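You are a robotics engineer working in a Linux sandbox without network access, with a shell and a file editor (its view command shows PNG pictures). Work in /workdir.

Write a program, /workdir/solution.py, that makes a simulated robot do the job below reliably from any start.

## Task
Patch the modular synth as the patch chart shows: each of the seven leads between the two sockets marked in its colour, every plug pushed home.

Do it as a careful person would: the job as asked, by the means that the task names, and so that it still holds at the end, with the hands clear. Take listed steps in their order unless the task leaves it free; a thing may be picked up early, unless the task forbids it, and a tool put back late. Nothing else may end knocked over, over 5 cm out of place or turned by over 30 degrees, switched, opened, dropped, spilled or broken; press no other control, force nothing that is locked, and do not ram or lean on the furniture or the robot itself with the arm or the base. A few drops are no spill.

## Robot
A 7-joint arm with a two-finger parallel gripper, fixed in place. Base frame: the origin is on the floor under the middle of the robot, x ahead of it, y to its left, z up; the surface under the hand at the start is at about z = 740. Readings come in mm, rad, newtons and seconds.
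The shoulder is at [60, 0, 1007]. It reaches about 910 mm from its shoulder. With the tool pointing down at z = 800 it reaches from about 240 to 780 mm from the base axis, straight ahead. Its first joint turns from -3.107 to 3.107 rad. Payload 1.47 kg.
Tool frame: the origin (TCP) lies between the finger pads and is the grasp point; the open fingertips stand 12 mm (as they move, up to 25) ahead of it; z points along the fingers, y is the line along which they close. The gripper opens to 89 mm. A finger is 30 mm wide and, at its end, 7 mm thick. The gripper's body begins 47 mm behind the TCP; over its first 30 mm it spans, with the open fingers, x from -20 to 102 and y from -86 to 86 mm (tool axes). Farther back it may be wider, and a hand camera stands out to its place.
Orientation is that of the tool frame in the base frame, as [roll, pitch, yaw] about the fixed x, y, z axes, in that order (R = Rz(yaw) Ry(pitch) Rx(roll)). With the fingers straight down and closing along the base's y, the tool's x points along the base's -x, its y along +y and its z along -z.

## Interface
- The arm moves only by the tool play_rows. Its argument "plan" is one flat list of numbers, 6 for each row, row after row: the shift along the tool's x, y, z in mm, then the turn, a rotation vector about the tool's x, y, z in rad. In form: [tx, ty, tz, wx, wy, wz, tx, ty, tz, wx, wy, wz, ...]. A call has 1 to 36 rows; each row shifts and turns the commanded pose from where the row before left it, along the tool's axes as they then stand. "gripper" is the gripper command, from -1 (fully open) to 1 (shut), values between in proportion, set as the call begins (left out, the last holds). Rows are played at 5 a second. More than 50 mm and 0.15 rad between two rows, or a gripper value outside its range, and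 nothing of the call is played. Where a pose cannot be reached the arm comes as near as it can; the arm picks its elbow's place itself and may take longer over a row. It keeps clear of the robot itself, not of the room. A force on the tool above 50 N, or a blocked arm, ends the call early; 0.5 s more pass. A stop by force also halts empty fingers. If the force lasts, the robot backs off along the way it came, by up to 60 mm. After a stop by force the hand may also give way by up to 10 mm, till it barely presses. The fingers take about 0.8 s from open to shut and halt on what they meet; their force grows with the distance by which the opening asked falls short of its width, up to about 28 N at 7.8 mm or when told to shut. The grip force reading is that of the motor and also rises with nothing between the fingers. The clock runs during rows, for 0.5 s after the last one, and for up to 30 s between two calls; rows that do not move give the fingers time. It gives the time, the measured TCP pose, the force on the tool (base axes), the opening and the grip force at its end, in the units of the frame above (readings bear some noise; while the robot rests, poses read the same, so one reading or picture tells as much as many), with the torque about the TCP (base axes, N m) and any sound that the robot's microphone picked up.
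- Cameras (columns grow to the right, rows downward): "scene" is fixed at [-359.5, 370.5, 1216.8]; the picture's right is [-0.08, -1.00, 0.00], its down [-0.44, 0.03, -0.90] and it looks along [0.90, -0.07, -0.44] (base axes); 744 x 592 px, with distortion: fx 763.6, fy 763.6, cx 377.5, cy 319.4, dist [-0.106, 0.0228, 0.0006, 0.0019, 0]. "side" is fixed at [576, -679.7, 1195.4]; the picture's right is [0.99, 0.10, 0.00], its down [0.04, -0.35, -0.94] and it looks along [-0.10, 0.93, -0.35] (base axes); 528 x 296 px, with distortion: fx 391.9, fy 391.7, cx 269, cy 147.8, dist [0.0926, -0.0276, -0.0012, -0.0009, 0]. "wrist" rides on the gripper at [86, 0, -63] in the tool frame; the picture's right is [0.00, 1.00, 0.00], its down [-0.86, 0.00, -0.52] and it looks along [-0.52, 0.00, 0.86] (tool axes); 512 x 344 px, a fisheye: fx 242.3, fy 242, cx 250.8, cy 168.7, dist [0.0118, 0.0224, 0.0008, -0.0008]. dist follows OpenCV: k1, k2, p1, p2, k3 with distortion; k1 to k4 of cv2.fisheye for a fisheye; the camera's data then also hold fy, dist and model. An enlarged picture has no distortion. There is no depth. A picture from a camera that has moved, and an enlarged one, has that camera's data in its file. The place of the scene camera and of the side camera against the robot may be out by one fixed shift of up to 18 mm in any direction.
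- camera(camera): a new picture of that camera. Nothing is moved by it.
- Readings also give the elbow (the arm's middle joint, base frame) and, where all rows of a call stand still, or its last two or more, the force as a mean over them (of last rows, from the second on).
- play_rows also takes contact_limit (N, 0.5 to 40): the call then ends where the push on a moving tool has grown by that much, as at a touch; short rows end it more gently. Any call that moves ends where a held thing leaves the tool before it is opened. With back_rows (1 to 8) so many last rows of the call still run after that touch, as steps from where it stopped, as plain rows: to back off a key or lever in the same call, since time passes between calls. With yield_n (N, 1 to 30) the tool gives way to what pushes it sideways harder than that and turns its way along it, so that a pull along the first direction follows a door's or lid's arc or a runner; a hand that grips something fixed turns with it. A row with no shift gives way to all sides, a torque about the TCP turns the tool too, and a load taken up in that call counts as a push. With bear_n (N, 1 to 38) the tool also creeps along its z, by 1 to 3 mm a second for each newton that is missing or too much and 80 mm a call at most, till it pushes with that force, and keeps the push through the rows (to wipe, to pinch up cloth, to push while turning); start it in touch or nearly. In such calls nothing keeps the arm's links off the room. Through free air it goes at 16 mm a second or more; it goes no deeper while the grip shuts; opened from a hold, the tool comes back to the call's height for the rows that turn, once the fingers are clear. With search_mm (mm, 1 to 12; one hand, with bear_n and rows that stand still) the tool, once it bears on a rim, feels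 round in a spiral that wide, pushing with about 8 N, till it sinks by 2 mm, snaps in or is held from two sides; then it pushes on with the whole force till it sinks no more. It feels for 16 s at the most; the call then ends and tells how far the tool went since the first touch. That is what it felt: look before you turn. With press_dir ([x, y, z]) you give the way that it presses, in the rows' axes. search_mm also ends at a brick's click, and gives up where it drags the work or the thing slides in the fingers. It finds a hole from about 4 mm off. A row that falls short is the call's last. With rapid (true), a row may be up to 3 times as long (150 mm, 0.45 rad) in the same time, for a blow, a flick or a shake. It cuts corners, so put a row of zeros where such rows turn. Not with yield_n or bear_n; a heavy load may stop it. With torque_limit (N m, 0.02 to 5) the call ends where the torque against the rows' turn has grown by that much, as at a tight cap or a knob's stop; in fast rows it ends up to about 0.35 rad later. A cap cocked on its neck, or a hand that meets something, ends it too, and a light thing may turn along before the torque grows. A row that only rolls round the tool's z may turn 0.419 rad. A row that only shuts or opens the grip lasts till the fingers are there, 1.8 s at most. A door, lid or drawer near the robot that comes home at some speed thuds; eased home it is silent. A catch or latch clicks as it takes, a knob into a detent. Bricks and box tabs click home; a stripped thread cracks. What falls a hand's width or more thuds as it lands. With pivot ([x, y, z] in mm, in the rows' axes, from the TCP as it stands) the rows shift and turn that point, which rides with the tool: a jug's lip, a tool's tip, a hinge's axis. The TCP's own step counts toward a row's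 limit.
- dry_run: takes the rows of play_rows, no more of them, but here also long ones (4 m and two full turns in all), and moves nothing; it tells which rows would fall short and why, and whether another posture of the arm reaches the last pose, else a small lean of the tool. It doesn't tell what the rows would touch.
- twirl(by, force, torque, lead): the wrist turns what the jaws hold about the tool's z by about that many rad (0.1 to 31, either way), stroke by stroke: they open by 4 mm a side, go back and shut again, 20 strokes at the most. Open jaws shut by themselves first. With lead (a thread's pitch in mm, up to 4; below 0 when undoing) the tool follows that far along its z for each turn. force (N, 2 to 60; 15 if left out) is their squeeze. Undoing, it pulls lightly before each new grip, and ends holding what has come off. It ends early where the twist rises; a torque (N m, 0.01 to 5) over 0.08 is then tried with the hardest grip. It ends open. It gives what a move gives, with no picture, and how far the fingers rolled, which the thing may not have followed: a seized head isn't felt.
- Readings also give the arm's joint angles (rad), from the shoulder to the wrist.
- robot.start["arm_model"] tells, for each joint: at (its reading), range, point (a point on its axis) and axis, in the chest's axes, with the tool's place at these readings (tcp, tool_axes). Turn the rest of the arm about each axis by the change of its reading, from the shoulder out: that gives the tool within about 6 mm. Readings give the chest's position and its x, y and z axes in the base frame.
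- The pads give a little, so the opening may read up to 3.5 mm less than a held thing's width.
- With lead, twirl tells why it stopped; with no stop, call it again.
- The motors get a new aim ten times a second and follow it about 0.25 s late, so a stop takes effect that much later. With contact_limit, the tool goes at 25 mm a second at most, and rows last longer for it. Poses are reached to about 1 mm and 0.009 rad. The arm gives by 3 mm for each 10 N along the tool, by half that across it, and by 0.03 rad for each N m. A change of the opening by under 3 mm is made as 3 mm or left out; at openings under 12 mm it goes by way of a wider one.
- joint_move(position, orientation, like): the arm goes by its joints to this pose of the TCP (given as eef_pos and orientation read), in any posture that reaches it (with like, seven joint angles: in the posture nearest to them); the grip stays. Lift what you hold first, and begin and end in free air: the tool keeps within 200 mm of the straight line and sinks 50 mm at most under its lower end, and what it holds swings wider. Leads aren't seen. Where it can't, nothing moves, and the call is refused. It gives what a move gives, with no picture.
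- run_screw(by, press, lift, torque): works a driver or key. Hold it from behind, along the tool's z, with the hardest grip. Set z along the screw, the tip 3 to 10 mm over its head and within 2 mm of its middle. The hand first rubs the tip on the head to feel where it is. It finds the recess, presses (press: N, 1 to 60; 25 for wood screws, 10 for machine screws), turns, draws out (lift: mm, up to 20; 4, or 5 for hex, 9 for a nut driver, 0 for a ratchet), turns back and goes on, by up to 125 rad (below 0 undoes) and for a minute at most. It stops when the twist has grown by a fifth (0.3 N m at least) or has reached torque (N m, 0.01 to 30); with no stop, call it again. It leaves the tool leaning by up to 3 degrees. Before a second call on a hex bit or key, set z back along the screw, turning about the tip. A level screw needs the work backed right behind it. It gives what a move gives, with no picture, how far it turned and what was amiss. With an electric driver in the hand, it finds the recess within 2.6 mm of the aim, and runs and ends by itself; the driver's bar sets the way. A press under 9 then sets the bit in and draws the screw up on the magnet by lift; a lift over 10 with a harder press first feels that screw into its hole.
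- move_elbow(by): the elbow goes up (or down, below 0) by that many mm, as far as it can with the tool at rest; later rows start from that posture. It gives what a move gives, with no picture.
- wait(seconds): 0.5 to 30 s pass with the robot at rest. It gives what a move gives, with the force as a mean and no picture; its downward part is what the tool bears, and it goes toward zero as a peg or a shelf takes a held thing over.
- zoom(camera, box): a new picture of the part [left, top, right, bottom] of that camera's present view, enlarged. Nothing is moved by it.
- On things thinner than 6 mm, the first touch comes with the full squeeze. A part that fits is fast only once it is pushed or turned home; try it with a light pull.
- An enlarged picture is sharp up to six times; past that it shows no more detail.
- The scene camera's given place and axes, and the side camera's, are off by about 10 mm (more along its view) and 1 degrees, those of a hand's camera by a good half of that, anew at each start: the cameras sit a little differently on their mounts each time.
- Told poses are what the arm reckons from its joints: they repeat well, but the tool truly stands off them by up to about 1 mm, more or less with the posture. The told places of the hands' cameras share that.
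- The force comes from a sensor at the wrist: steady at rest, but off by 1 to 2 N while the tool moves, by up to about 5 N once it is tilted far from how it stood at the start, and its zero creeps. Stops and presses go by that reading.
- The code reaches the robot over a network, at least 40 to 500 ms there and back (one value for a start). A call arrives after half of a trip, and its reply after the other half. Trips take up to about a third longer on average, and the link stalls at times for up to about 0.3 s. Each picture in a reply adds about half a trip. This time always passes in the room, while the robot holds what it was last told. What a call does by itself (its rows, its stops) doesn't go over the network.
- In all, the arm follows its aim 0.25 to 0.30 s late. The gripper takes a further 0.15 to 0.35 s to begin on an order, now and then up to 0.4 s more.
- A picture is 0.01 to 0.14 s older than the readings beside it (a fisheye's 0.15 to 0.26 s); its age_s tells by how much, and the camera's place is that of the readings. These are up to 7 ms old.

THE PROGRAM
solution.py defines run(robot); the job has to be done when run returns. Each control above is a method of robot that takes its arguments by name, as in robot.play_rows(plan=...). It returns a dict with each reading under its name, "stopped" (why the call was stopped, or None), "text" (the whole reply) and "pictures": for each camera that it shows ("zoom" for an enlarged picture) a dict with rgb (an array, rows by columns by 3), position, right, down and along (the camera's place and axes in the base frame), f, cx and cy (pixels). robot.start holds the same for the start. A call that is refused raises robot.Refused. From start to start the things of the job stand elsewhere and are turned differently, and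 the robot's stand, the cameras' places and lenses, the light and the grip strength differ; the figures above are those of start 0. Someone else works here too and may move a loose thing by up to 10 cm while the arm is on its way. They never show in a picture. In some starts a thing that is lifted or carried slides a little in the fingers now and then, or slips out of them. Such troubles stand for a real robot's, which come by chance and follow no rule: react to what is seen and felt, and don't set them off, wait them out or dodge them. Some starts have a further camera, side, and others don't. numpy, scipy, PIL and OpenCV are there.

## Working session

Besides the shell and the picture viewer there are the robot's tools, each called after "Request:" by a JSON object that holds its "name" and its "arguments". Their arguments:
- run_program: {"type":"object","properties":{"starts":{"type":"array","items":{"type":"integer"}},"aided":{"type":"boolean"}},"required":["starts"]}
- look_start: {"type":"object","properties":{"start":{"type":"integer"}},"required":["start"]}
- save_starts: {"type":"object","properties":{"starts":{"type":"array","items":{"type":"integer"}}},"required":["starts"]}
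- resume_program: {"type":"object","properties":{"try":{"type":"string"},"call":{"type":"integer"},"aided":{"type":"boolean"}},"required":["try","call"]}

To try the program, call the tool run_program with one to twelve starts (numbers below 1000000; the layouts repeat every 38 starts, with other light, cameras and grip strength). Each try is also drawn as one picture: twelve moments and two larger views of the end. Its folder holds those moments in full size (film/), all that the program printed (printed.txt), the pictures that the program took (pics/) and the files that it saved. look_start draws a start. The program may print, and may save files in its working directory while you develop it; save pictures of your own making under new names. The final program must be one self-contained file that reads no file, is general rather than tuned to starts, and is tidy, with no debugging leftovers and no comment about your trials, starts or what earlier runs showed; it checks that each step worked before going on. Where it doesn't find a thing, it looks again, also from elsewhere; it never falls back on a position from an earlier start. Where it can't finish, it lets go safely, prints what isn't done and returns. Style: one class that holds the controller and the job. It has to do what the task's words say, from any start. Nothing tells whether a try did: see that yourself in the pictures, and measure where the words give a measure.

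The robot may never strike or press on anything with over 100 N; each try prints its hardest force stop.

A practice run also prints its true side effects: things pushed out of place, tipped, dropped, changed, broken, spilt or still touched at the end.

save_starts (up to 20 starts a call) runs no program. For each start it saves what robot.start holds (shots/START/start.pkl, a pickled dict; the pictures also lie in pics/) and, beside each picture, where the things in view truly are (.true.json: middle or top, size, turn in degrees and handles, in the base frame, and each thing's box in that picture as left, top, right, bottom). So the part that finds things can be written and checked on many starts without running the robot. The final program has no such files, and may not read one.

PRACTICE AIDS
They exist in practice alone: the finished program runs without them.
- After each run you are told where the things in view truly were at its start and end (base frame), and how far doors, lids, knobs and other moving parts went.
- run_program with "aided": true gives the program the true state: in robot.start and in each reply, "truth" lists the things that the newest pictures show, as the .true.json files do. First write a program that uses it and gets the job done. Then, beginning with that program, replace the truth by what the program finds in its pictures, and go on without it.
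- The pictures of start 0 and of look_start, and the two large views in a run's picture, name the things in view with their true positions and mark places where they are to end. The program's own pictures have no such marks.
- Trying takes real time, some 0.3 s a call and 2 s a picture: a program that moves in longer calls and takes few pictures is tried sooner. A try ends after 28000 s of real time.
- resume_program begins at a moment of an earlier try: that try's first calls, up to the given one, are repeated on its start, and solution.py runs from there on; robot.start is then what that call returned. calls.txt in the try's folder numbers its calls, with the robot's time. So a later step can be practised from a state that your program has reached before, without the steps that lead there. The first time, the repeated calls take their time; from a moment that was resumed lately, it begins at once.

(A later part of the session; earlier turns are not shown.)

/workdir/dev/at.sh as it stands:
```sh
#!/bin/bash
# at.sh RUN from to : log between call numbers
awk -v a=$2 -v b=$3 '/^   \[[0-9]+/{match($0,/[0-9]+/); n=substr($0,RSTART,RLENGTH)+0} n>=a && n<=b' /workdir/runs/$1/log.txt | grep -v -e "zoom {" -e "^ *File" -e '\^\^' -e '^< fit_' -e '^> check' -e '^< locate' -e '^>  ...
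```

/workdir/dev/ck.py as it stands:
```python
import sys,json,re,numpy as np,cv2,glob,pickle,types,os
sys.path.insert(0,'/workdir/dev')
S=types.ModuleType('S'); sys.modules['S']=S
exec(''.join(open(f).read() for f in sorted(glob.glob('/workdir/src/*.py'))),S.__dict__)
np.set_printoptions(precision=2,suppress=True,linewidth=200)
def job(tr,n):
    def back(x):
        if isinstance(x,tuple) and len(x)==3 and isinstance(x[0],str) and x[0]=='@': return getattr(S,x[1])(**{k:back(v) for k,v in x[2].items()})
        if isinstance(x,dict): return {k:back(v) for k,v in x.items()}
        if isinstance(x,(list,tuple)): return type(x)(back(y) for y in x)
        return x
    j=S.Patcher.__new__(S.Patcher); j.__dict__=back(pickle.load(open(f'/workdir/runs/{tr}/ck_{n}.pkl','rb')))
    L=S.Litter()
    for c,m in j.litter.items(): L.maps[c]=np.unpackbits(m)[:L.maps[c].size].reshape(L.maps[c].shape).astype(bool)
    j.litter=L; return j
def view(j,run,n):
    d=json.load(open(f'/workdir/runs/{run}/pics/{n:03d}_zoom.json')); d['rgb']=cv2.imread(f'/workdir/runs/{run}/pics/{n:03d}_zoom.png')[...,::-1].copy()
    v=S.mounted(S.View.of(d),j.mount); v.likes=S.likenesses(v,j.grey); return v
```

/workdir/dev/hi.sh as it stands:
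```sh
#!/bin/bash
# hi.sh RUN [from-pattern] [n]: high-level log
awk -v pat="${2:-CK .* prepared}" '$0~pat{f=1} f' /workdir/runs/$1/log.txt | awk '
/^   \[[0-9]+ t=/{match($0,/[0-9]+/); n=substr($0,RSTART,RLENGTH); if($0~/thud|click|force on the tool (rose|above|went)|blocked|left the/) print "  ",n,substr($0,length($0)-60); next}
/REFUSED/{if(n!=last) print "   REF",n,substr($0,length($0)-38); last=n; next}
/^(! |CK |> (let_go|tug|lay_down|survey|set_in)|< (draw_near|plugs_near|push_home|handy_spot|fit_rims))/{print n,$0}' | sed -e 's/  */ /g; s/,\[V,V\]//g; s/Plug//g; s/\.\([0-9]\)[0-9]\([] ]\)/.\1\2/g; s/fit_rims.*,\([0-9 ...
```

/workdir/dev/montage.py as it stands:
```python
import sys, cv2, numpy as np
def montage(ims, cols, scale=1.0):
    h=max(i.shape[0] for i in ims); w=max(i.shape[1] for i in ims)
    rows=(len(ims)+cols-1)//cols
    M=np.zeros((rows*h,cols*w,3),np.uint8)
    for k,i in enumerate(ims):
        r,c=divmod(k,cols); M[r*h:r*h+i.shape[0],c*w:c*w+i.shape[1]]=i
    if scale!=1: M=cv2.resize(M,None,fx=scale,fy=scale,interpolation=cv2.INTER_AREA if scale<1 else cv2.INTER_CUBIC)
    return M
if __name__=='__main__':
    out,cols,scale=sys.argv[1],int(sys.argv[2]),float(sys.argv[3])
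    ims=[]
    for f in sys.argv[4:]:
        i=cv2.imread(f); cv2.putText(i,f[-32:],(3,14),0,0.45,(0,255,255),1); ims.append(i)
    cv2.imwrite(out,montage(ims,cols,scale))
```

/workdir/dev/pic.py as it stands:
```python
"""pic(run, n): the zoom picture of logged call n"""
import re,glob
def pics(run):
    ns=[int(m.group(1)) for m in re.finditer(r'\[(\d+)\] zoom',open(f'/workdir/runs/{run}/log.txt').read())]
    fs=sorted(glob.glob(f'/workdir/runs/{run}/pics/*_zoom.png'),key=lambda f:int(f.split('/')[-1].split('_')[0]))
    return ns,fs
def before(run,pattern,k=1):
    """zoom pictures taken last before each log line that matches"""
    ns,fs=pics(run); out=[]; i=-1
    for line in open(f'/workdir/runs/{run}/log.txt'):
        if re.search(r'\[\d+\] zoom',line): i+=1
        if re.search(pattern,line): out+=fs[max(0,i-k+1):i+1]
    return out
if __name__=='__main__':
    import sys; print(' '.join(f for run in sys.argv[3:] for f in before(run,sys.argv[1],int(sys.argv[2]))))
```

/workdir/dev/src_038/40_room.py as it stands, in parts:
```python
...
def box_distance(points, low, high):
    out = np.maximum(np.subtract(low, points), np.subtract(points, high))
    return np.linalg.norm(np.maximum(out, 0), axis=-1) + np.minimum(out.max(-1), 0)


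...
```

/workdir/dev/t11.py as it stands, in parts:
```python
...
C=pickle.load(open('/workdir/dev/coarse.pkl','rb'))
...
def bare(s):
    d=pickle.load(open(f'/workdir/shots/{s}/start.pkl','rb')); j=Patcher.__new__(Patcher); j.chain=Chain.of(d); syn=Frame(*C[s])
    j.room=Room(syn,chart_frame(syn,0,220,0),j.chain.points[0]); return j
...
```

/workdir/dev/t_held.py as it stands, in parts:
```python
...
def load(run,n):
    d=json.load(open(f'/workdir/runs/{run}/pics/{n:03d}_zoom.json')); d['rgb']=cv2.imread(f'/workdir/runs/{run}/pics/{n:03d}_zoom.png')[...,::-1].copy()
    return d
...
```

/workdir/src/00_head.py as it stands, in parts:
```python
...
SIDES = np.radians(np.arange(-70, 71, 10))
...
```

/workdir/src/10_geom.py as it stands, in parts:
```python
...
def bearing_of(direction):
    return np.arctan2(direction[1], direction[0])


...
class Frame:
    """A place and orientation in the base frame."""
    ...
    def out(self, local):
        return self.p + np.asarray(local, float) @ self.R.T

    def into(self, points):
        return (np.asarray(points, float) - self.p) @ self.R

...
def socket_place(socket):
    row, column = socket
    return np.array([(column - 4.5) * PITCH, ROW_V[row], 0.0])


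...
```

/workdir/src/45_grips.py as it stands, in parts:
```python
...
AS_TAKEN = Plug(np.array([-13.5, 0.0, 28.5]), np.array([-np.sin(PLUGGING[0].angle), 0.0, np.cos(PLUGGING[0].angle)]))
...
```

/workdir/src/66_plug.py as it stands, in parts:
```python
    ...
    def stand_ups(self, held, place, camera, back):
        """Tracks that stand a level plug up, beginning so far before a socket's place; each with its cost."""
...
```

View /workdir/dev/out/m.png

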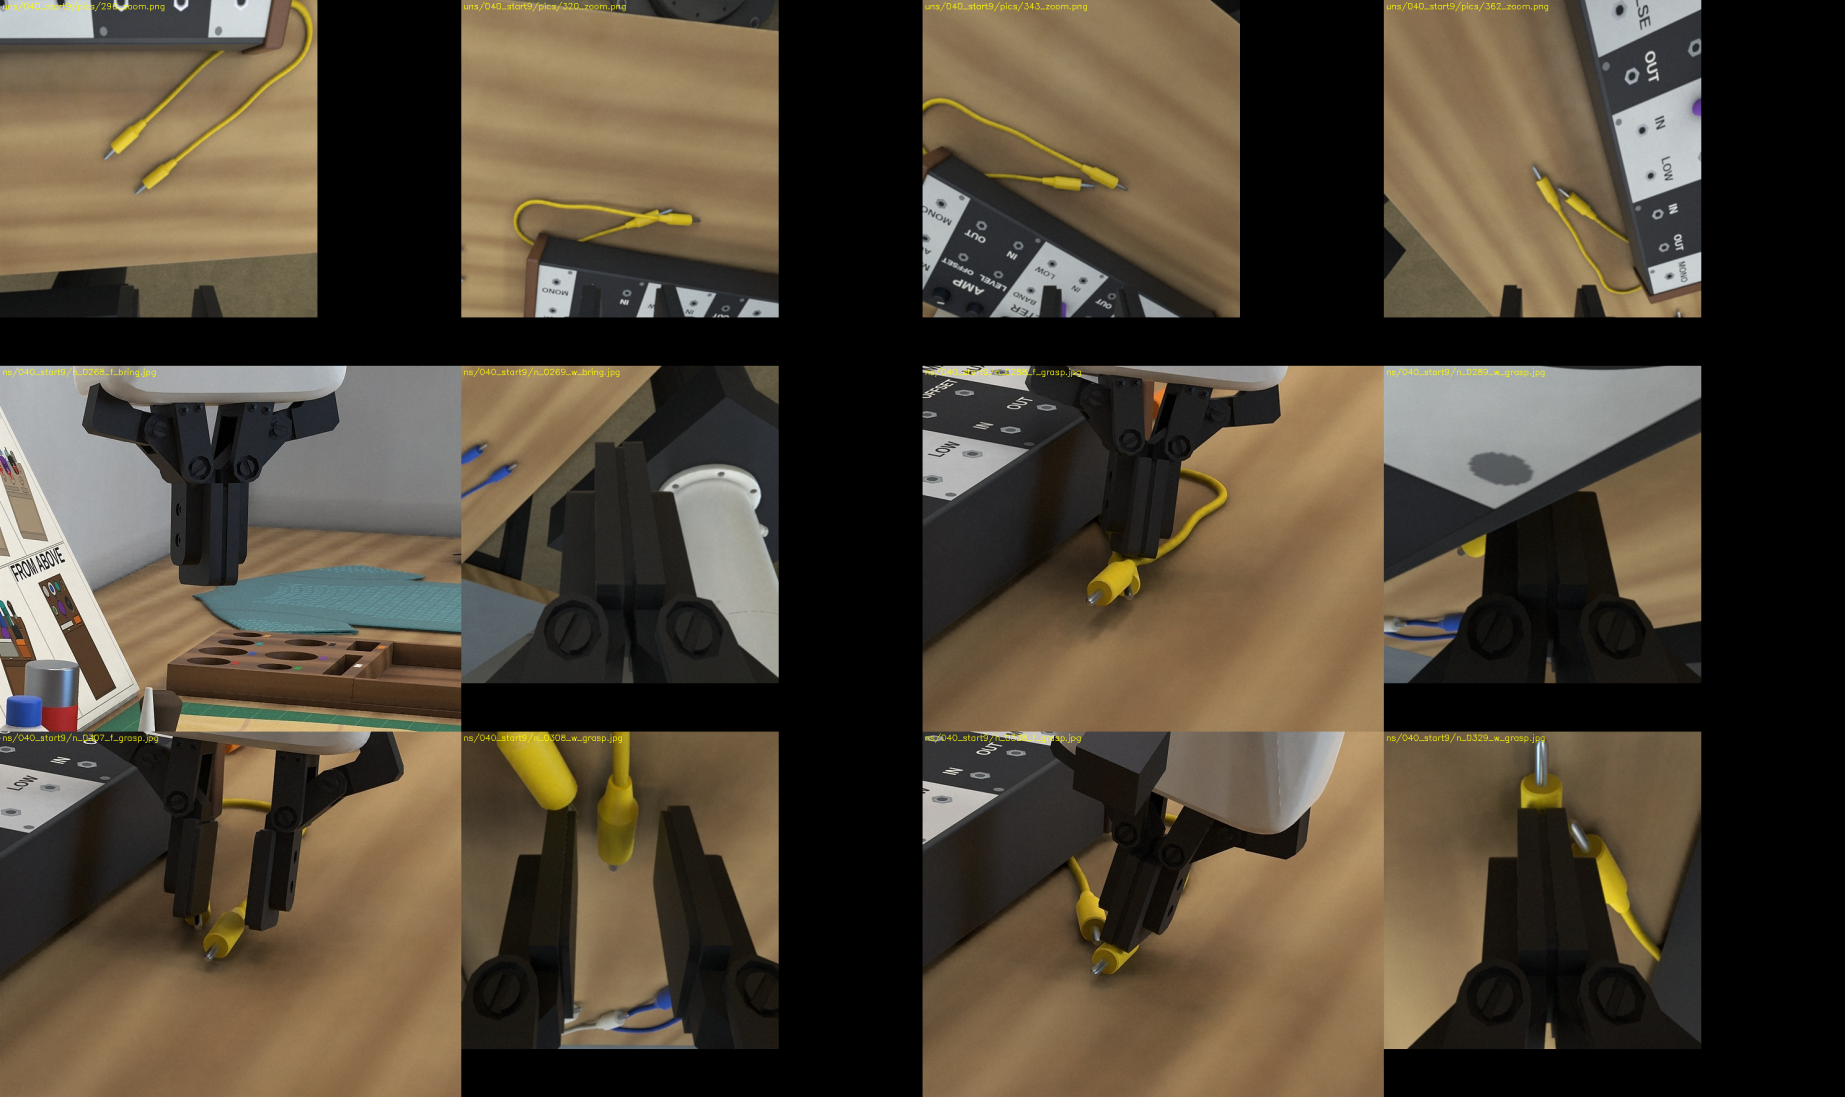

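```bash
cd /workdir; dev/at.sh 040_start9 261 268; dev/at.sh 040_start9 390 397; Q=1 dev/at.sh 040_start9 309 317; python3 dev/montage.py dev/out/m.png 3 0.9 $(python3 dev/pic.py '^< draw_near' 2 040_start9 | cut -d' ' -f9,10,15,16,21,22); python3 - <<'EOF'
import json,glob
for f in glob.glob('/workdir/shots/9/pics/*scene*.true.json'):
    for t in json.load(open(f))['things']:
        if 'yellow' in t['name'] or 'synth' in t['name']: print({k:v for k,v in t.items() if k!='box'})
EOF
```

```text
< seen_anew Plug([ 341.66 -175.18 746.38],[-0.57 0.82 0.03])
 [262] r 8 {lim: 3.0} p=[353.2 -191.4 768.2] F=[-0.1 0.4 1.1] w=22.0 STOP8
 [263] r 1 p=[353.3 -191.4 769.0] F=[-0.1 0.4 0.2] w=22.0 
> close_on yellow Plug([-13.44 -0. 27.54],[-0.97 0. 0.25]) Grip(75,-1,28,0)
 [264] r 2 {g: 1.0} p=[353.3 -191.4 769.0] F=[-0.4 0.7 0.5] w=10.1 
> bring yellow
 [265] r 2 p=[356.8 -196.9 822.9] F=[-0.3 0.6 -0.2] w=10.1 
< check_held True held Plug([-13.86 0.08 27.67],[-0.96 0. 0.27])
> entry [1,4] 0.45
< entry [-0.61,[-0.1 -0.1 -0. 2.3 0.1 1.2 0.4]..[ 0.8 0.6 -0.2 2.8 1.2 -1.3 0.3]]
> lay_out [316.33 36. 740.05] [517.24 -71.81 793.05] M
> hoist
 [267] jm p=[371.2 -202.7 1012.2] F=[-0.5 0.4 5.3] w=0.0 thud the held thing left the tool; the commanded pose is now the measured o 
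! hoist Failed: the plug slipped out of the fingers
! lay_out Failed: the plug slipped out of the fingers
! bring Failed: the plug slipped out of the fingers
< seen_anew Plug([330.79 -85.45 747.33],[-0.07 0.99 0.14])
 [391] r 8 {lim: 3.0} p=[332.3 -107.1 768.5] F=[-0.5 0.3 1.3] w=22.0 STOP8
 [392] r 1 p=[332.4 -107.2 769.7] F=[-0.6 0.5 0.4] w=22.0 
> close_on yellow Plug([-13.03 -0. 28.1 ],[-0.98 0. 0.18]) Grip(75,-1,28,0)
 [393] r 2 {g: 1.0} p=[332.4 -107.2 769.7] F=[-0.6 0.4 0.5] w=10.4 
> bring yellow
 [394] r 2 p=[332.5 -115.4 821.5] F=[1.4 -2.3 -4.6] w=10.4 
< check_held True held Plug([-17.44 0.1 26.15],[-1. 0.01 0.05])
> entry [1,4] 0.45
< entry [0.26,[-0.3 -0.2 0. 2.5 -0. 1. -0.5]..[-1.3 0.7 0.4 2.8 -1.1 -1.3 -0.4]]
> lay_out [316.33 36. 740.05] [517.24 -71.81 793.05] M
> hoist
 [396] jm p=[347.5 -108.5 883.8] F=[0.4 2.3 4.6] w=0.0 the held thing left the tool; the commanded pose is now the measured o 
! hoist Failed: the plug slipped out of the fingers
! lay_out Failed: the plug slipped out of the fingers
! bring Failed: the plug slipped out of the fingers
 [309] r 3 p=[385.9 -130.3 774.9] F=[-0.2 0.9 0.8] w=22.0 q=[-0.4 0.1 -0.1 2.6 0.4 0.7 0.7] 
 [310] r 3 p=[385.8 -138.1 844.4] F=[-0.3 0.2 0.1] w=22.0 q=[-0.4 -0.1 -0.1 2.5 0.3 0.9 0.8] 
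> plug_in yellow
> take yellow
> locate yellow
> plugs_near yellow [ 385.94 -109.6 740. ]
 [312] jm p=[384.9 -112.2 940.1] F=[-0.1 0.7 -0.1] w=22.0 q=[-0.3 -0.4 -0.0 2.5 0.0 1.1 0.7] 
 [313] jm p=[385.1 -109.3 953.2] F=[-0.3 0.4 -0.2] w=22.0 q=[-0.3 -0.4 0.0 2.5 0.0 1.1 0.7] 
 [314] r 1 p=[385.0 -109.3 953.2] F=[-0.1 0.4 -0.2] w=22.0 q=[-0.3 -0.4 0.0 2.5 0.0 1.1 0.7] 
 [316] jm p=[382.4 -113.9 934.2] F=[-0.4 0.7 0.3] w=22.0 q=[-0.3 -0.4 -0.1 2.5 -0.0 1.0 -1.4] 
 [317] r 1 p=[382.6 -113.9 934.2] F=[-0.6 0.9 0.3] w=22.0 q=[-0.3 -0.4 -0.1 2.5 -0.0 1.0 -1.4] 
{'name': 'yellow patch lead', 'centre': [421.0, -251.0, 742.0], 'corners': [[361.0, -203.0, 745.0], [440.0, -310.0, 742.0], [467.0, -293.0, 742.0], [397.0, -178.0, 745.0]], 'top_z': 745.0}
{'name': 'yellow patch plug', 'centre': [347.0, -184.0, 745.0], 'size': [10.0, 10.0, 50.0], 'yaw': -143.0, 'tilt': 90, 'foot_top_z': [740.0, 750.0]}
{'name': 'yellow patch plug', 'centre': [384.0, -158.0, 745.0], 'size': [10.0, 10.0, 50.0], 'yaw': -135.0, 'tilt': 90, 'foot_top_z': [740.0, 750.0]}
```

View /workdir/dev/out/m.png

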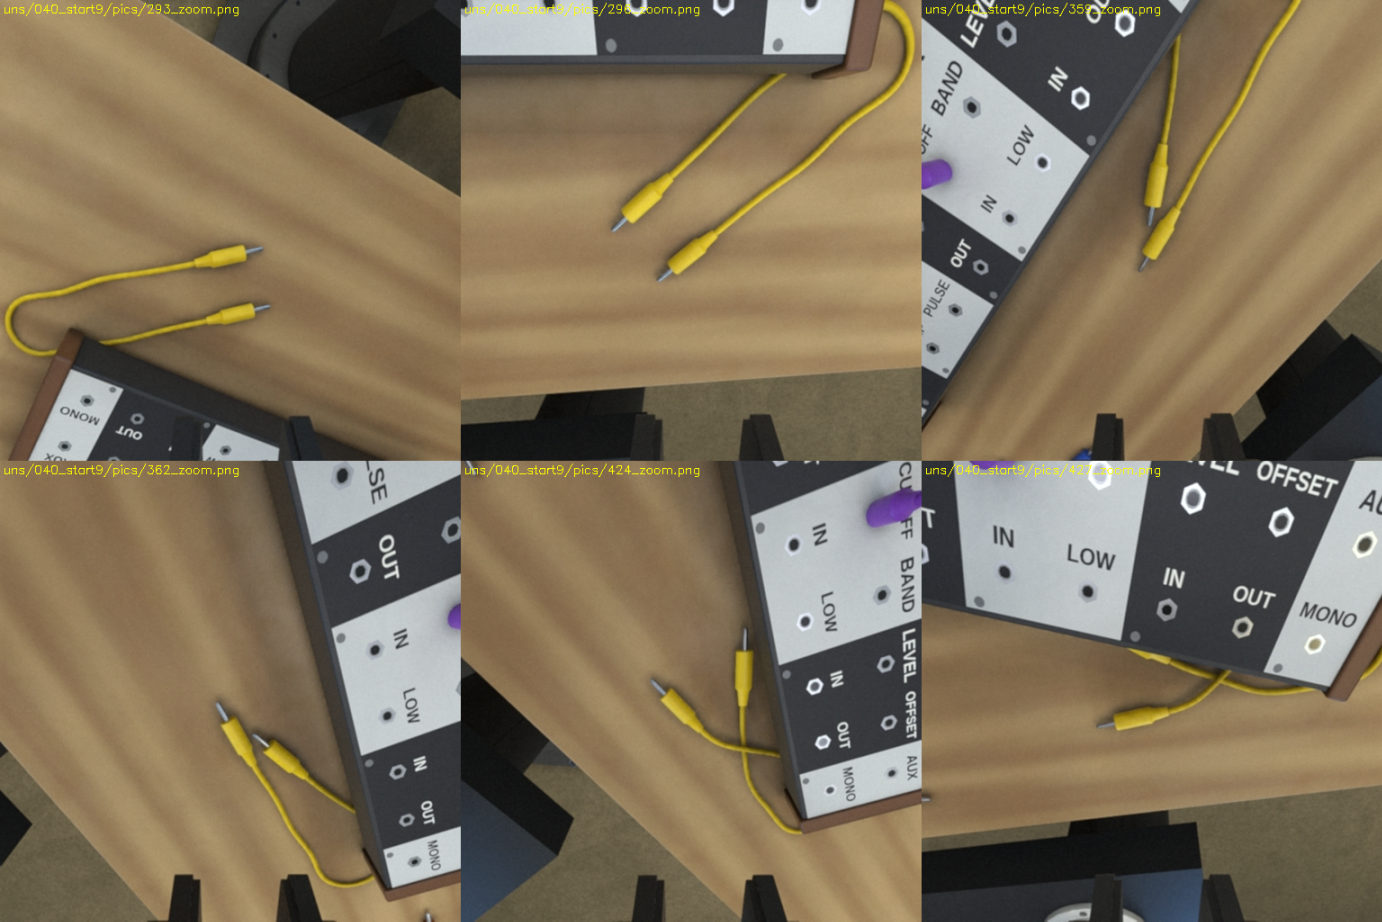

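```bash
cd /workdir/dev; cat > t26.py <<'EOF'
from t11 import *
for s in range(28):
    T={}
    for f in glob.glob(f'/workdir/shots/{s}/pics/*.true.json'):
        for t in json.load(open(f))['things']: T[t['name']]=t
    syn=Frame(*C[s]); row=[]
    for n,t in T.items():
        if n.endswith('lead'):
            cs=np.array(t['corners']); pts=np.vstack([np.linspace(a,b,30) for a,b in zip(cs,cs[1:])]); l=syn.into(pts)
            d=box_distance(l[:,:2],(-188,-43),(188,98))
            if d.min()<12: row.append(f'{n[:-11]} {d.min():.0f} at {l[d.argmin(),:2].round()} top {t["top_z"]}')
    if row: print(s,row)
print([n for n in T if 'patch' not in n])
EOF
python3 t26.py; python3 - <<'EOF'
import cv2
im=cv2.imread('/workdir/runs/040_start9/pics/293_zoom.png'); a=cv2.resize(im[300:460,0:200],None,fx=4,fy=4,interpolation=cv2.INTER_CUBIC)
im=cv2.imread('/workdir/runs/040_start9/pics/296_zoom.png'); b=cv2.resize(im[0:160,312:512],None,fx=4,fy=4,interpolation=cv2.INTER_CUBIC)
import numpy as np
cv2.imwrite('/workdir/dev/out/m.png',(255*(np.hstack([a,b])/255.)**0.6).astype('uint8'))
EOF
```

```text
5 ['blue 7 at [-137.  -50.] top 745.0']
9 ['yellow -9 at [178. -34.] top 745.0']
16 ['yellow -17 at [171. -26.] top 745.0']
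21 ['blue -6 at [-178.  -37.] top 745.0']
24 ['blue -0 at [-181.  -43.] top 745.0']
[]
```

View /workdir/dev/out/m.png

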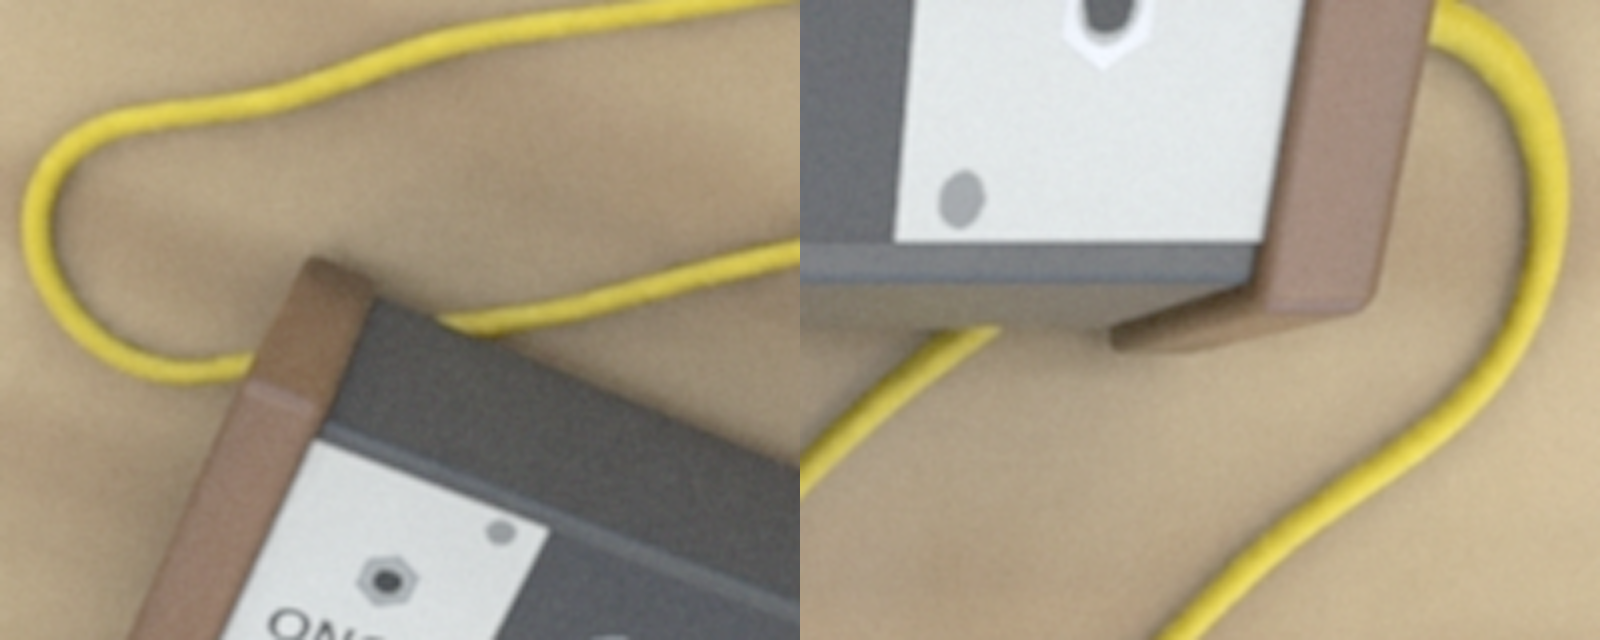

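```bash
cd /workdir; dev/hi.sh 040_start5 'CK .* green' 42;  dev/hi.sh 040_start11 'CK .* purple' 40; dev/at.sh 040_start10 822 842
```

```text
 CK 536 green
544 < plugs_near [[([387.4 -57.0 745.3],[-0.3 -0.9 -0.0])],[([345.8 -45.0 745.3],[-0.2 -0.9 -0. ])]]
546 < draw_near [([345.8 -45.0 745.3],[-0.2 -0.9 -0. ]),Grip(75,-1,28,0)]
   rims 1.0
572 > set_in blue [0,2] 0.54
   rims 1.6 1.7 1.5
590 < push_home True
600 < plugs_near [[([ 416.8 -107.7 745.1],[-0.1 -0.9 -0.0])],[([421.8 -78.7 745.4],[ 0.1 0.9 -0.0])]]
600 > tug blue [422.8 -72.2 745.6 ]
626 < plugs_near [[([423.3 10.0 749.8 ],[ 0.2 0.6 -0.6])],[([414.8 -10.1 770.2 ],[-0.2 -0.7 0.6])]]
626 > tug blue [412.9 -14.7 773.6]
651 < plugs_near [[([423.2 12.2 748.5 ],[ 0.2 0.7 -0.5])]]
651 > tug blue [413.2 -15.6 769. ]
681 < plugs_near [[([422.6 21.8 747.4],[ 0.1 0.8 -0.4])],[([422.4 21.5 747.6],[ 0.1 0.8 -0.4])]]
681 > tug blue [416.8 -9.6 763.9]
701 ! take Failed: the blue plug could not be taken
701 ! plug_in Failed: the blue plug could not be taken
701 > let_go blue
710 < plugs_near [[([421.8 18.8 749.0],[ 0.2 0.7 -0.5])]]
710 > tug blue [413.9 -9.1 770.3]
737 < plugs_near [[([416.5 -12.1 744.9],[ 0.9 0.2 -0.2])]]
740 < draw_near [([416.5 -12.1 744.9],[ 0.9 0.2 -0.2]),Grip(75,-1,28,-15)]
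   rims 1.5
760 > set_in blue [0,5] 0.54
   rims 1.7 1.7 1.5
778 < push_home True
780 CK 781 blue
788 < plugs_near [[([ 405.7 -382.6 745.2],[-0.2 0.9 -0.0])],[([ 454.0 -367.0 745.2 ],[-0.1 0.9 0. ])]]
790 < draw_near [([ 405.7 -382.6 745.2],[-0.2 0.9 -0.0]),Grip(75,-1,28,0)]
   rims 1.0
815 > set_in orange [0,7] 0.54
   rims 1.6 1.5 1.5
833 < push_home True
843 < plugs_near [[([ 337.5 -122.8 746.2],[-0.7 0.5 -0.3])]]
845 < draw_near [([ 337.5 -122.8 746.2],[-0.7 0.5 -0.3]),Grip(75,-1,28,15)]
   rims 0.9
860 > set_in orange [0,6] 0.19
   rims 1.9 1.8 1.5
878 < push_home True
880 CK 881 orange
891 < plugs_near [[([413.3 103.5 745.1],[-0.1 -0.9 0. ])],[([369.4 108.2 745.1],[-0.1 -0.9 0. ])]]
894 < draw_near [([369.4 108.2 745.1],[-0.1 -0.9 0. ]),Grip(75,-1,28,0)]
 CK 139 purple
146 < plugs_near [[([472.6 132.2 745.2 ],[-0.1 -0.9 0. ])],[([429.3 140.8 745.2 ],[-0.1 -0.9 0. ])]]
149 < draw_near [([429.3 140.8 745.2 ],[-0.1 -0.9 0. ]),Grip(75,-1,28,0)]
   rims 1.0
175 > set_in red [1,1] 0.60
   rims 1.7 1.6 1.7 1.6
194 < push_home True
204 < plugs_near [[([ 374.2 -107.8 744.9],[-0.1 -0.9 -0. ])]]
204 > tug red [380.8 -72.4 745.1]
228 < plugs_near [[([379.7 -93.9 745.3],[-0.1 -0.9 -0.0])]]
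228 > tug red [384.4 -58.3 746.4]
255 < plugs_near [[([387.6 -78.2 744.8],[ 0.0 -1. -0.0])]]
255 > tug red [387.3 -42.3 746.7]
282 < plugs_near [[([387.9 -78.3 745.2],[ 0. -0.9 -0.2 ])]]
282 > tug red [387.8 -43.1 752.5]
300 ! take Failed: the red plug could not be taken
300 ! plug_in Failed: the red plug could not be taken
300 > let_go red
312 < plugs_near [[([387.9 -74.1 745.0],[ 0.0 -0.9 -0.2])]]
312 > tug red [386.8 -39.1 753.5]
339 < plugs_near []
339 > survey [[0,-120],[-290,-10],[290,-10]]
356 < plugs_near [[([323.9 43.6 745.9],[-1. -0.0 0.0])]]
358 < draw_near [([323.9 43.6 745.9],[-1. -0.0 0.0]),Grip(75,-1,28,8)]
362 ! seen_anew Failed: the red plug is not where it was
   rims 1.3
374 > set_in red [1,2] 0.60
   rims 1.7 1.7 1.4
394 < push_home True
396 CK 397 red
404 < plugs_near [[([ 316.1 -228.7 744.5],[-0.1 0.9 0. ])],[([ 272.6 -236.7 744.8],[-0.1 0.9 -0. ])]]
406 < draw_near [([ 272.6 -236.7 744.8],[-0.1 0.9 -0. ]),Grip(75,-1,28,0)]
   rims 1.2
 REF 418 ng [-1.2 -0.9 0.5 2.2 0.2 1.9 -0.9]
 REF 419 ng [-1.2 -0.9 0.5 2.2 0.2 1.9 -0.9]
 REF 420 ng [-1.2 -0.9 0.5 2.2 0.2 1.9 -0.9]
 REF 421 ng [-1.2 -0.9 0.5 2.2 0.2 1.9 -0.9]
 REF 422 ng [-1.2 -1. 0.6 2.2 0.2 2. -1.1]
434 > set_in yellow [1,4] 0.25
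   rims 1.9 1.8 1.8
 [822] r 6 {bear: 30} p=[541.2 274.2 843.6] F=[-4.0 -3.2 29.9] w=7.2 
 [823] r 6 {bear: 38} p=[540.7 273.6 842.3] F=[-3.8 -4.2 37.8] w=7.2 
 [824] r 8 {bear: 38} p=[540.0 273.1 841.3] F=[-5.6 -4.9 38.9] w=7.2 
 [825] r 1 p=[540.2 273.4 841.6] F=[-1.7 -2.1 25.5] w=7.2 
 [826] r 3 {g: 0.42} p=[540.8 273.9 840.3] F=[0.5 -0.4 22.5] w=26.9 
< push_home False
> push_home [0,9] [549.81 284.97 792.98] 0.79
 [827] r 3 {g: 0.51} p=[540.3 275.3 840.5] F=[-0.9 -0.4 23.3] w=22.4 
 [828] r 3 p=[541.4 272.8 842.1] F=[2.1 1.3 15.9] w=22.1 
 [829] r 3 p=[540.1 272.0 842.4] F=[3.3 0.6 10.2] w=21.6 
 [830] r 3 p=[539.0 273.0 842.2] F=[2.9 0.2 5.6] w=21.6 
! push_home Failed: the arm fell short of its pose
! plug_in Failed: the arm fell short of its pose
> let_go white
> release
 [833] r 3 p=[539.1 272.9 842.2] F=[2.9 0.2 5.5] w=21.6 
 [834] r 2 p=[517.5 252.4 887.4] F=[0.8 0.3 0.2] w=21.6 
CK 835 white
 [836] jm p=[399.6 278.2 1038.8] F=[0.4 0.3 0.1] w=21.6 
 [837] jm p=[329.8 295.7 1129.3] F=[0.2 0.3 0.0] w=21.6 
 [838] r 1 p=[330.1 295.5 1129.2] F=[0.1 0.2 0.2] w=21.6 
```

```bash
cd /workdir; dev/at.sh 040_start10 812 821; python3 dev/montage.py dev/out/m.png 4 0.66 runs/040_start10/n_08* runs/040_start5/d_0*tug.jpg $(python3 dev/pic.py '^> tug' 1 040_start5 | cut -d' ' -f1,2) $(ls runs/040_start11/d_0*tug.jpg | head -2) $(python3 dev/pic.py '^> tug' 1 040_start11 | cut -d' ' -f1)
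```

```text
< check_held True held Plug([-12.83 0.41 27.77],[-0.94 -0.02 0.34])
 [813] r 7 {lim: 8} p=[534.4 268.7 824.0] F=[1.1 1.0 1.0] w=10.4 STOP6
< check_held True held Plug([-12.86 0.33 27.69],[-0.94 -0.02 0.34])
< set_in [549.81 284.97 792.98]
> push_home [0,9] [549.81 284.97 792.98] 0.79
 [815] r 3 {g: 0.42} p=[534.4 268.5 823.8] F=[0.5 0.4 0.2] w=25.9 
 [816] r 3 p=[539.5 272.9 845.8] F=[0.8 0.2 0.1] w=25.9 
 [817] r 3 p=[540.7 274.2 845.4] F=[0.7 0.2 0.1] w=25.9 
 [818] r 3 p=[539.9 273.1 846.5] F=[0.6 0.3 0.1] w=25.9 
 [819] r 2 {g: 1.0} p=[539.9 273.0 846.4] F=[0.9 0.2 0.1] w=7.2 
 [820] r 6 {bear: 14} p=[541.4 274.4 845.6] F=[0.6 0.0 13.7] w=7.2 
 [821] r 6 {bear: 22} p=[541.0 274.3 844.4] F=[-2.8 -2.0 21.2] w=7.2 
```

View /workdir/dev/out/m.png

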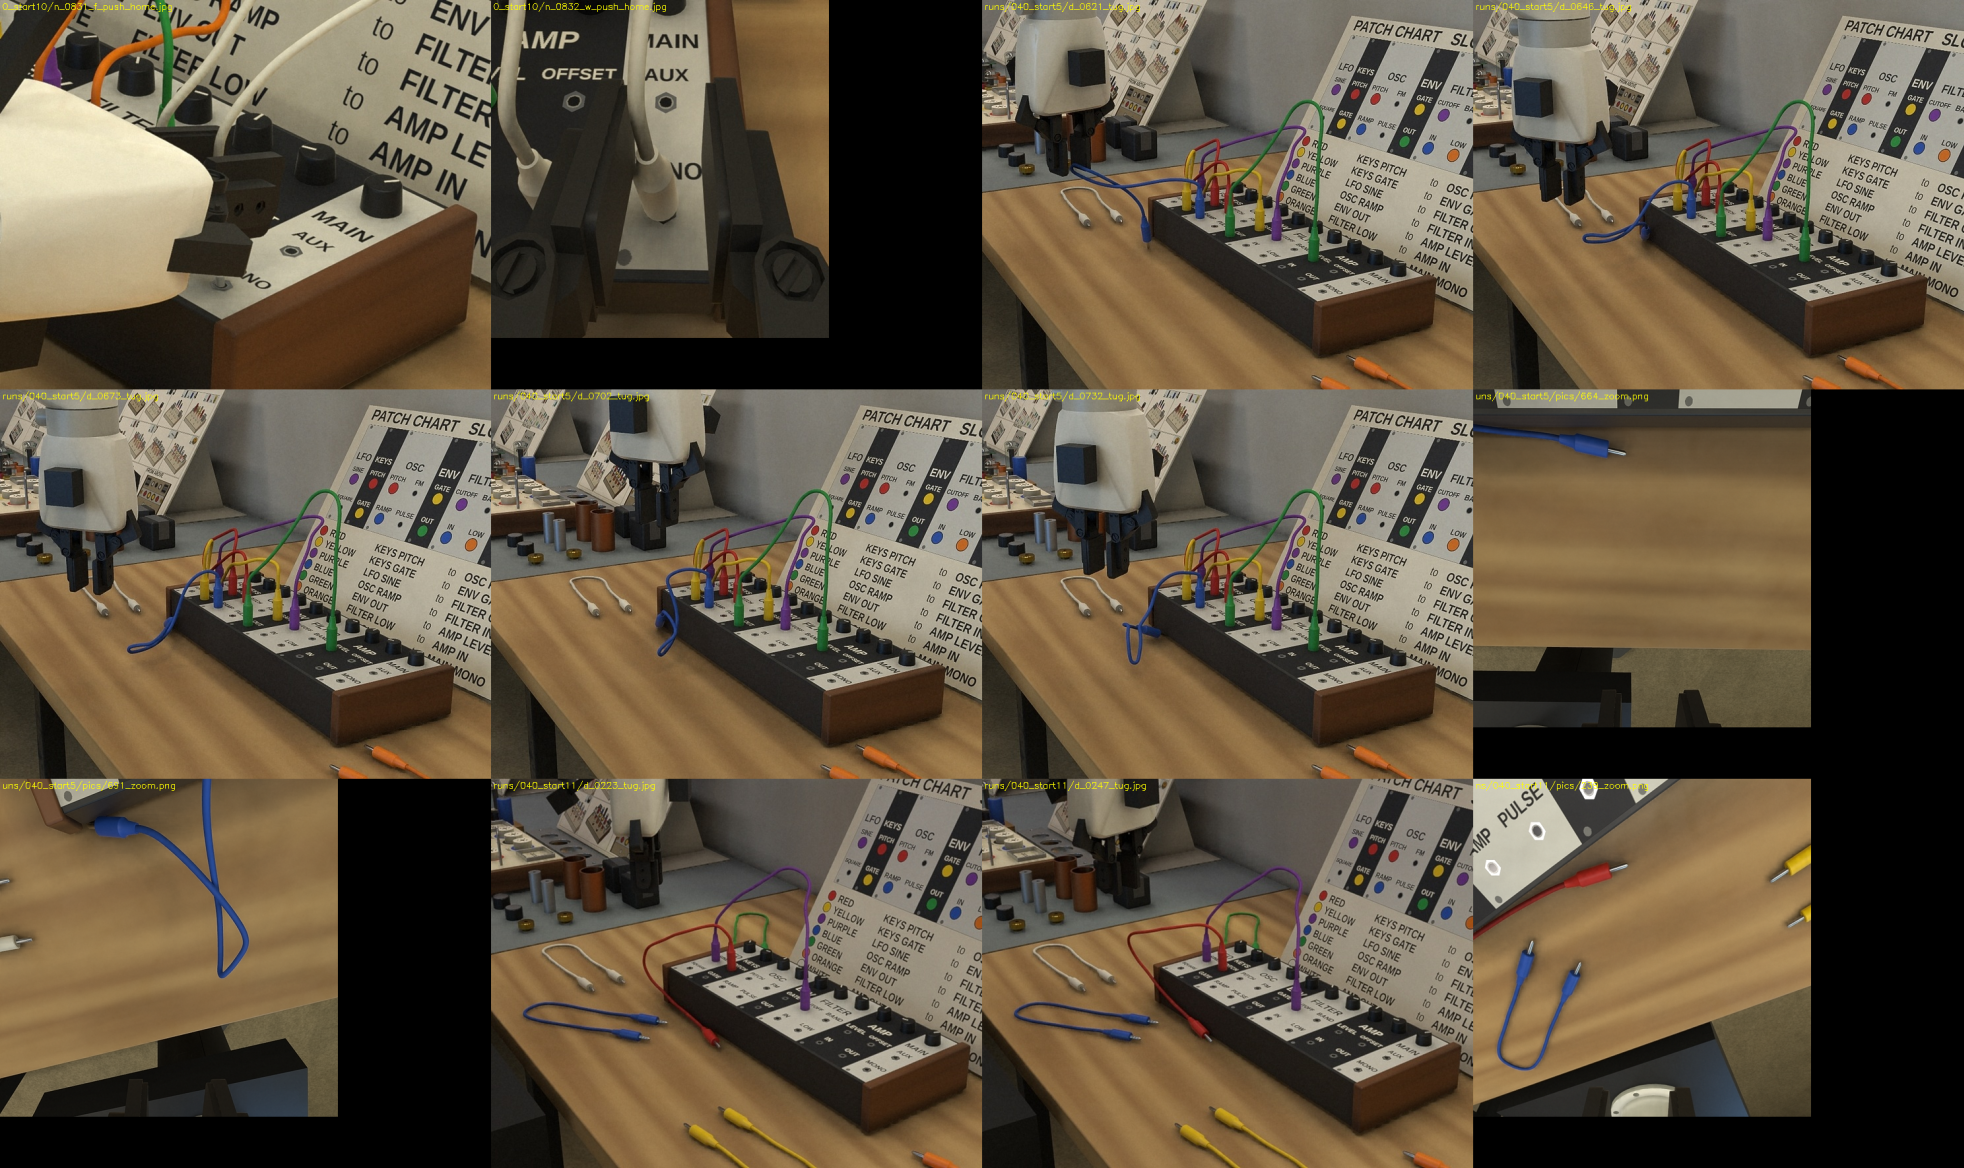

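```bash
cd /workdir/dev; cat > t27.py <<'EOF'
from t11 import *
import time
from multiprocessing import Pool
patch={'purple':[(1,0),(1,5)],'red':[(1,1),(1,2)],'yellow':[(0,1),(1,4)],'green':[(0,4),(1,7)],'blue':[(0,2),(0,5)],'orange':[(0,6),(0,7)],'white':[(0,8),(0,9)]}
def table(s):
    j=bare(s); j.patch=patch; ahead=bearing_of(j.room.synth.R[:,1]); T={}
    for sock in sum(patch.values(),[]):
        place=j.room.synth.out(socket_place(sock))
        T[sock]=[min([extra+c for back,extra in ((120, 0), (70, 0.4), (20, 1.2)) for c,_ in j.stand_ups(AS_TAKEN,place,ahead+side,back)]+[99]) for side in SIDES]
    return T
if __name__=='__main__':
    ss=list(map(int,sys.argv[1:])); t0=time.time()
    with Pool(2) as p: R=p.map(table,ss)
    pickle.dump(dict(zip(ss,R)),open('out/sides.pkl','wb')); print(time.time()-t0)
    for s,T in zip(ss,R):
        print('start',s,'   '+' '.join(f'{np.degrees(x):4.0f}' for x in SIDES))
        for k in [(1,0),(1,2),(1,5),(0,1),(0,2),(0,5),(0,7),(0,9)]: print('      ',k,' '.join(f'{min(x,99):4.1f}' if x<20 else '   -' for x in T[k]))
EOF
OMP_NUM_THREADS=1 python3 t27.py 12 11 5 1
```

```text
133.34415459632874
start 12     -70  -60  -50  -40  -30  -20  -10    0   10   20   30   40   50   60   70
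       (1, 0)    -    -    -  2.8  0.8  1.2    -    -    -    -  4.8  2.2 15.2 14.6 14.1
       (1, 2) 12.5 14.4  9.9  0.8  1.7    -    -    -    -  3.3  2.7  1.8 14.6 14.0 13.8
       (1, 5) 14.2 14.3 14.6    -    -    -    -  3.2  2.2  1.7  1.2  0.7 13.8 13.7 13.7
       (0, 1)    -    -  6.7  0.8  1.0    -    -    -    -    -  8.9 13.0  3.9  0.9 13.5
       (0, 2)  8.1  2.5  0.8  1.3    -    -    -    -    - 20.0    -  1.7  1.3  0.7 13.4
       (0, 5) 14.5  2.1  3.1    -    -    -    -    - 16.9  1.9  1.3  0.7  0.4  0.3 13.3
       (0, 7) 14.8  1.9    -    -    - 10.1  2.9  2.0  1.7  1.2  0.6  0.3  0.3  1.4  7.4
       (0, 9) 14.0  1.9    -    -  3.2  1.6  1.0  0.6  0.5  0.6  0.3  1.5    -    -    -
start 11     -70  -60  -50  -40  -30  -20  -10    0   10   20   30   40   50   60   70
       (1, 0)    -    -    -  1.7  0.9    -    -    -    -  2.3  1.8  1.6 14.6 14.1 13.8
       (1, 2) 12.8 14.1  9.8  0.8    -    -    -    -  2.1  1.7  1.5  1.1 14.0 13.8 13.7
       (1, 5) 14.0 14.0 14.2  2.2    -  3.4  2.0  1.1  0.8  0.5  0.6  0.4 13.7 13.7 13.7
       (0, 1)    -    -  1.8  0.9    -    -    -    -    -  3.7  3.0  1.5  0.9  0.4 13.3
       (0, 2)  8.4  1.8  0.8  1.5    -    -    -    -  9.0  3.2  2.0  1.2  0.6  0.3 13.3
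       (0, 5) 13.7  1.0  2.2    -    -    -  2.7  1.8  1.6  1.3  0.7  0.4  0.3  0.2 13.2
       (0, 7) 13.6  0.8  2.1  3.7  2.9  1.9  1.0  0.6  0.5  0.6  0.4  0.3  0.2  1.4  7.5
       (0, 9) 13.3  0.7  1.4  1.8  0.8  0.3  0.3  0.4  0.5  0.4  0.3  1.4    -    -    -
start 5     -70  -60  -50  -40  -30  -20  -10    0   10   20   30   40   50   60   70
       (1, 0)    -    -    -  1.6  0.7  2.1    -    -    -  2.0  1.5  1.1 14.4 14.1 13.8
       (1, 2) 12.6 14.1  9.8  0.6  1.6    -    -    -  2.0  1.6  1.0  0.9 14.0 13.8 13.7
       (1, 5) 13.9 13.9 14.0  1.1  2.3  2.7  1.9  1.0  0.5  0.4  0.5  0.4 13.8 13.7 13.7
       (0, 1)    -    -  2.9  0.8  1.9    -    -    -    -  2.8  2.3  1.6  1.0  0.5 13.3
       (0, 2)  8.1  2.5  0.7  0.9    -    -    -    -  3.5  2.5  1.8  1.2  0.7  0.4 13.3
       (0, 5) 13.7  0.6  0.9  3.1    -    -  2.8  1.8  1.6  1.1  0.8  0.4  0.3  0.2 13.2
       (0, 7) 13.5  0.6  1.4  2.4  2.7  1.9  0.9  0.5  0.4  0.5  0.4  0.3  0.2  1.4  7.5
       (0, 9) 13.3  0.4  0.9  2.4  0.8  0.4  0.3  0.4  0.5  0.5  0.3  1.4    -    -    -
start 1     -70  -60  -50  -40  -30  -20  -10    0   10   20   30   40   50   60   70
       (1, 0)    -    -    -  1.9  0.2  0.2  0.1  0.1  0.1  0.1  0.2  0.3 13.9 13.8 13.8
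       (1, 2) 12.2 14.1  9.8  0.3  0.2  0.1  0.1  0.1  0.1  0.2  0.3  0.4 13.8 13.8 13.7
       (1, 5) 13.9 13.9 13.8  0.2  0.1  0.1  0.1  0.1  0.2  0.3  0.4  0.4 13.8 13.8 13.8
       (0, 1)    -    -  1.9  0.9  0.2  0.1  0.2  0.2  0.1  0.2  0.2  0.4  0.5  0.3 13.3
       (0, 2)  7.6  1.7  0.7  0.3  0.2  0.1  0.2  0.2  0.1  0.2  0.3  0.4  0.4  0.3 13.3
       (0, 5) 13.5  0.4  0.3  0.2  0.1  0.1  0.1  0.1  0.2  0.3  0.4  0.4  0.3  0.3 13.3
       (0, 7) 13.5  0.3  0.2  0.1  0.1  0.1  0.1  0.2  0.3  0.4  0.4  0.3  0.3  1.5  7.6
       (0, 9) 13.4  0.3  0.2  0.1  0.1  0.1  0.2  0.2  0.3  0.5  0.3  1.5    -    -    -
```

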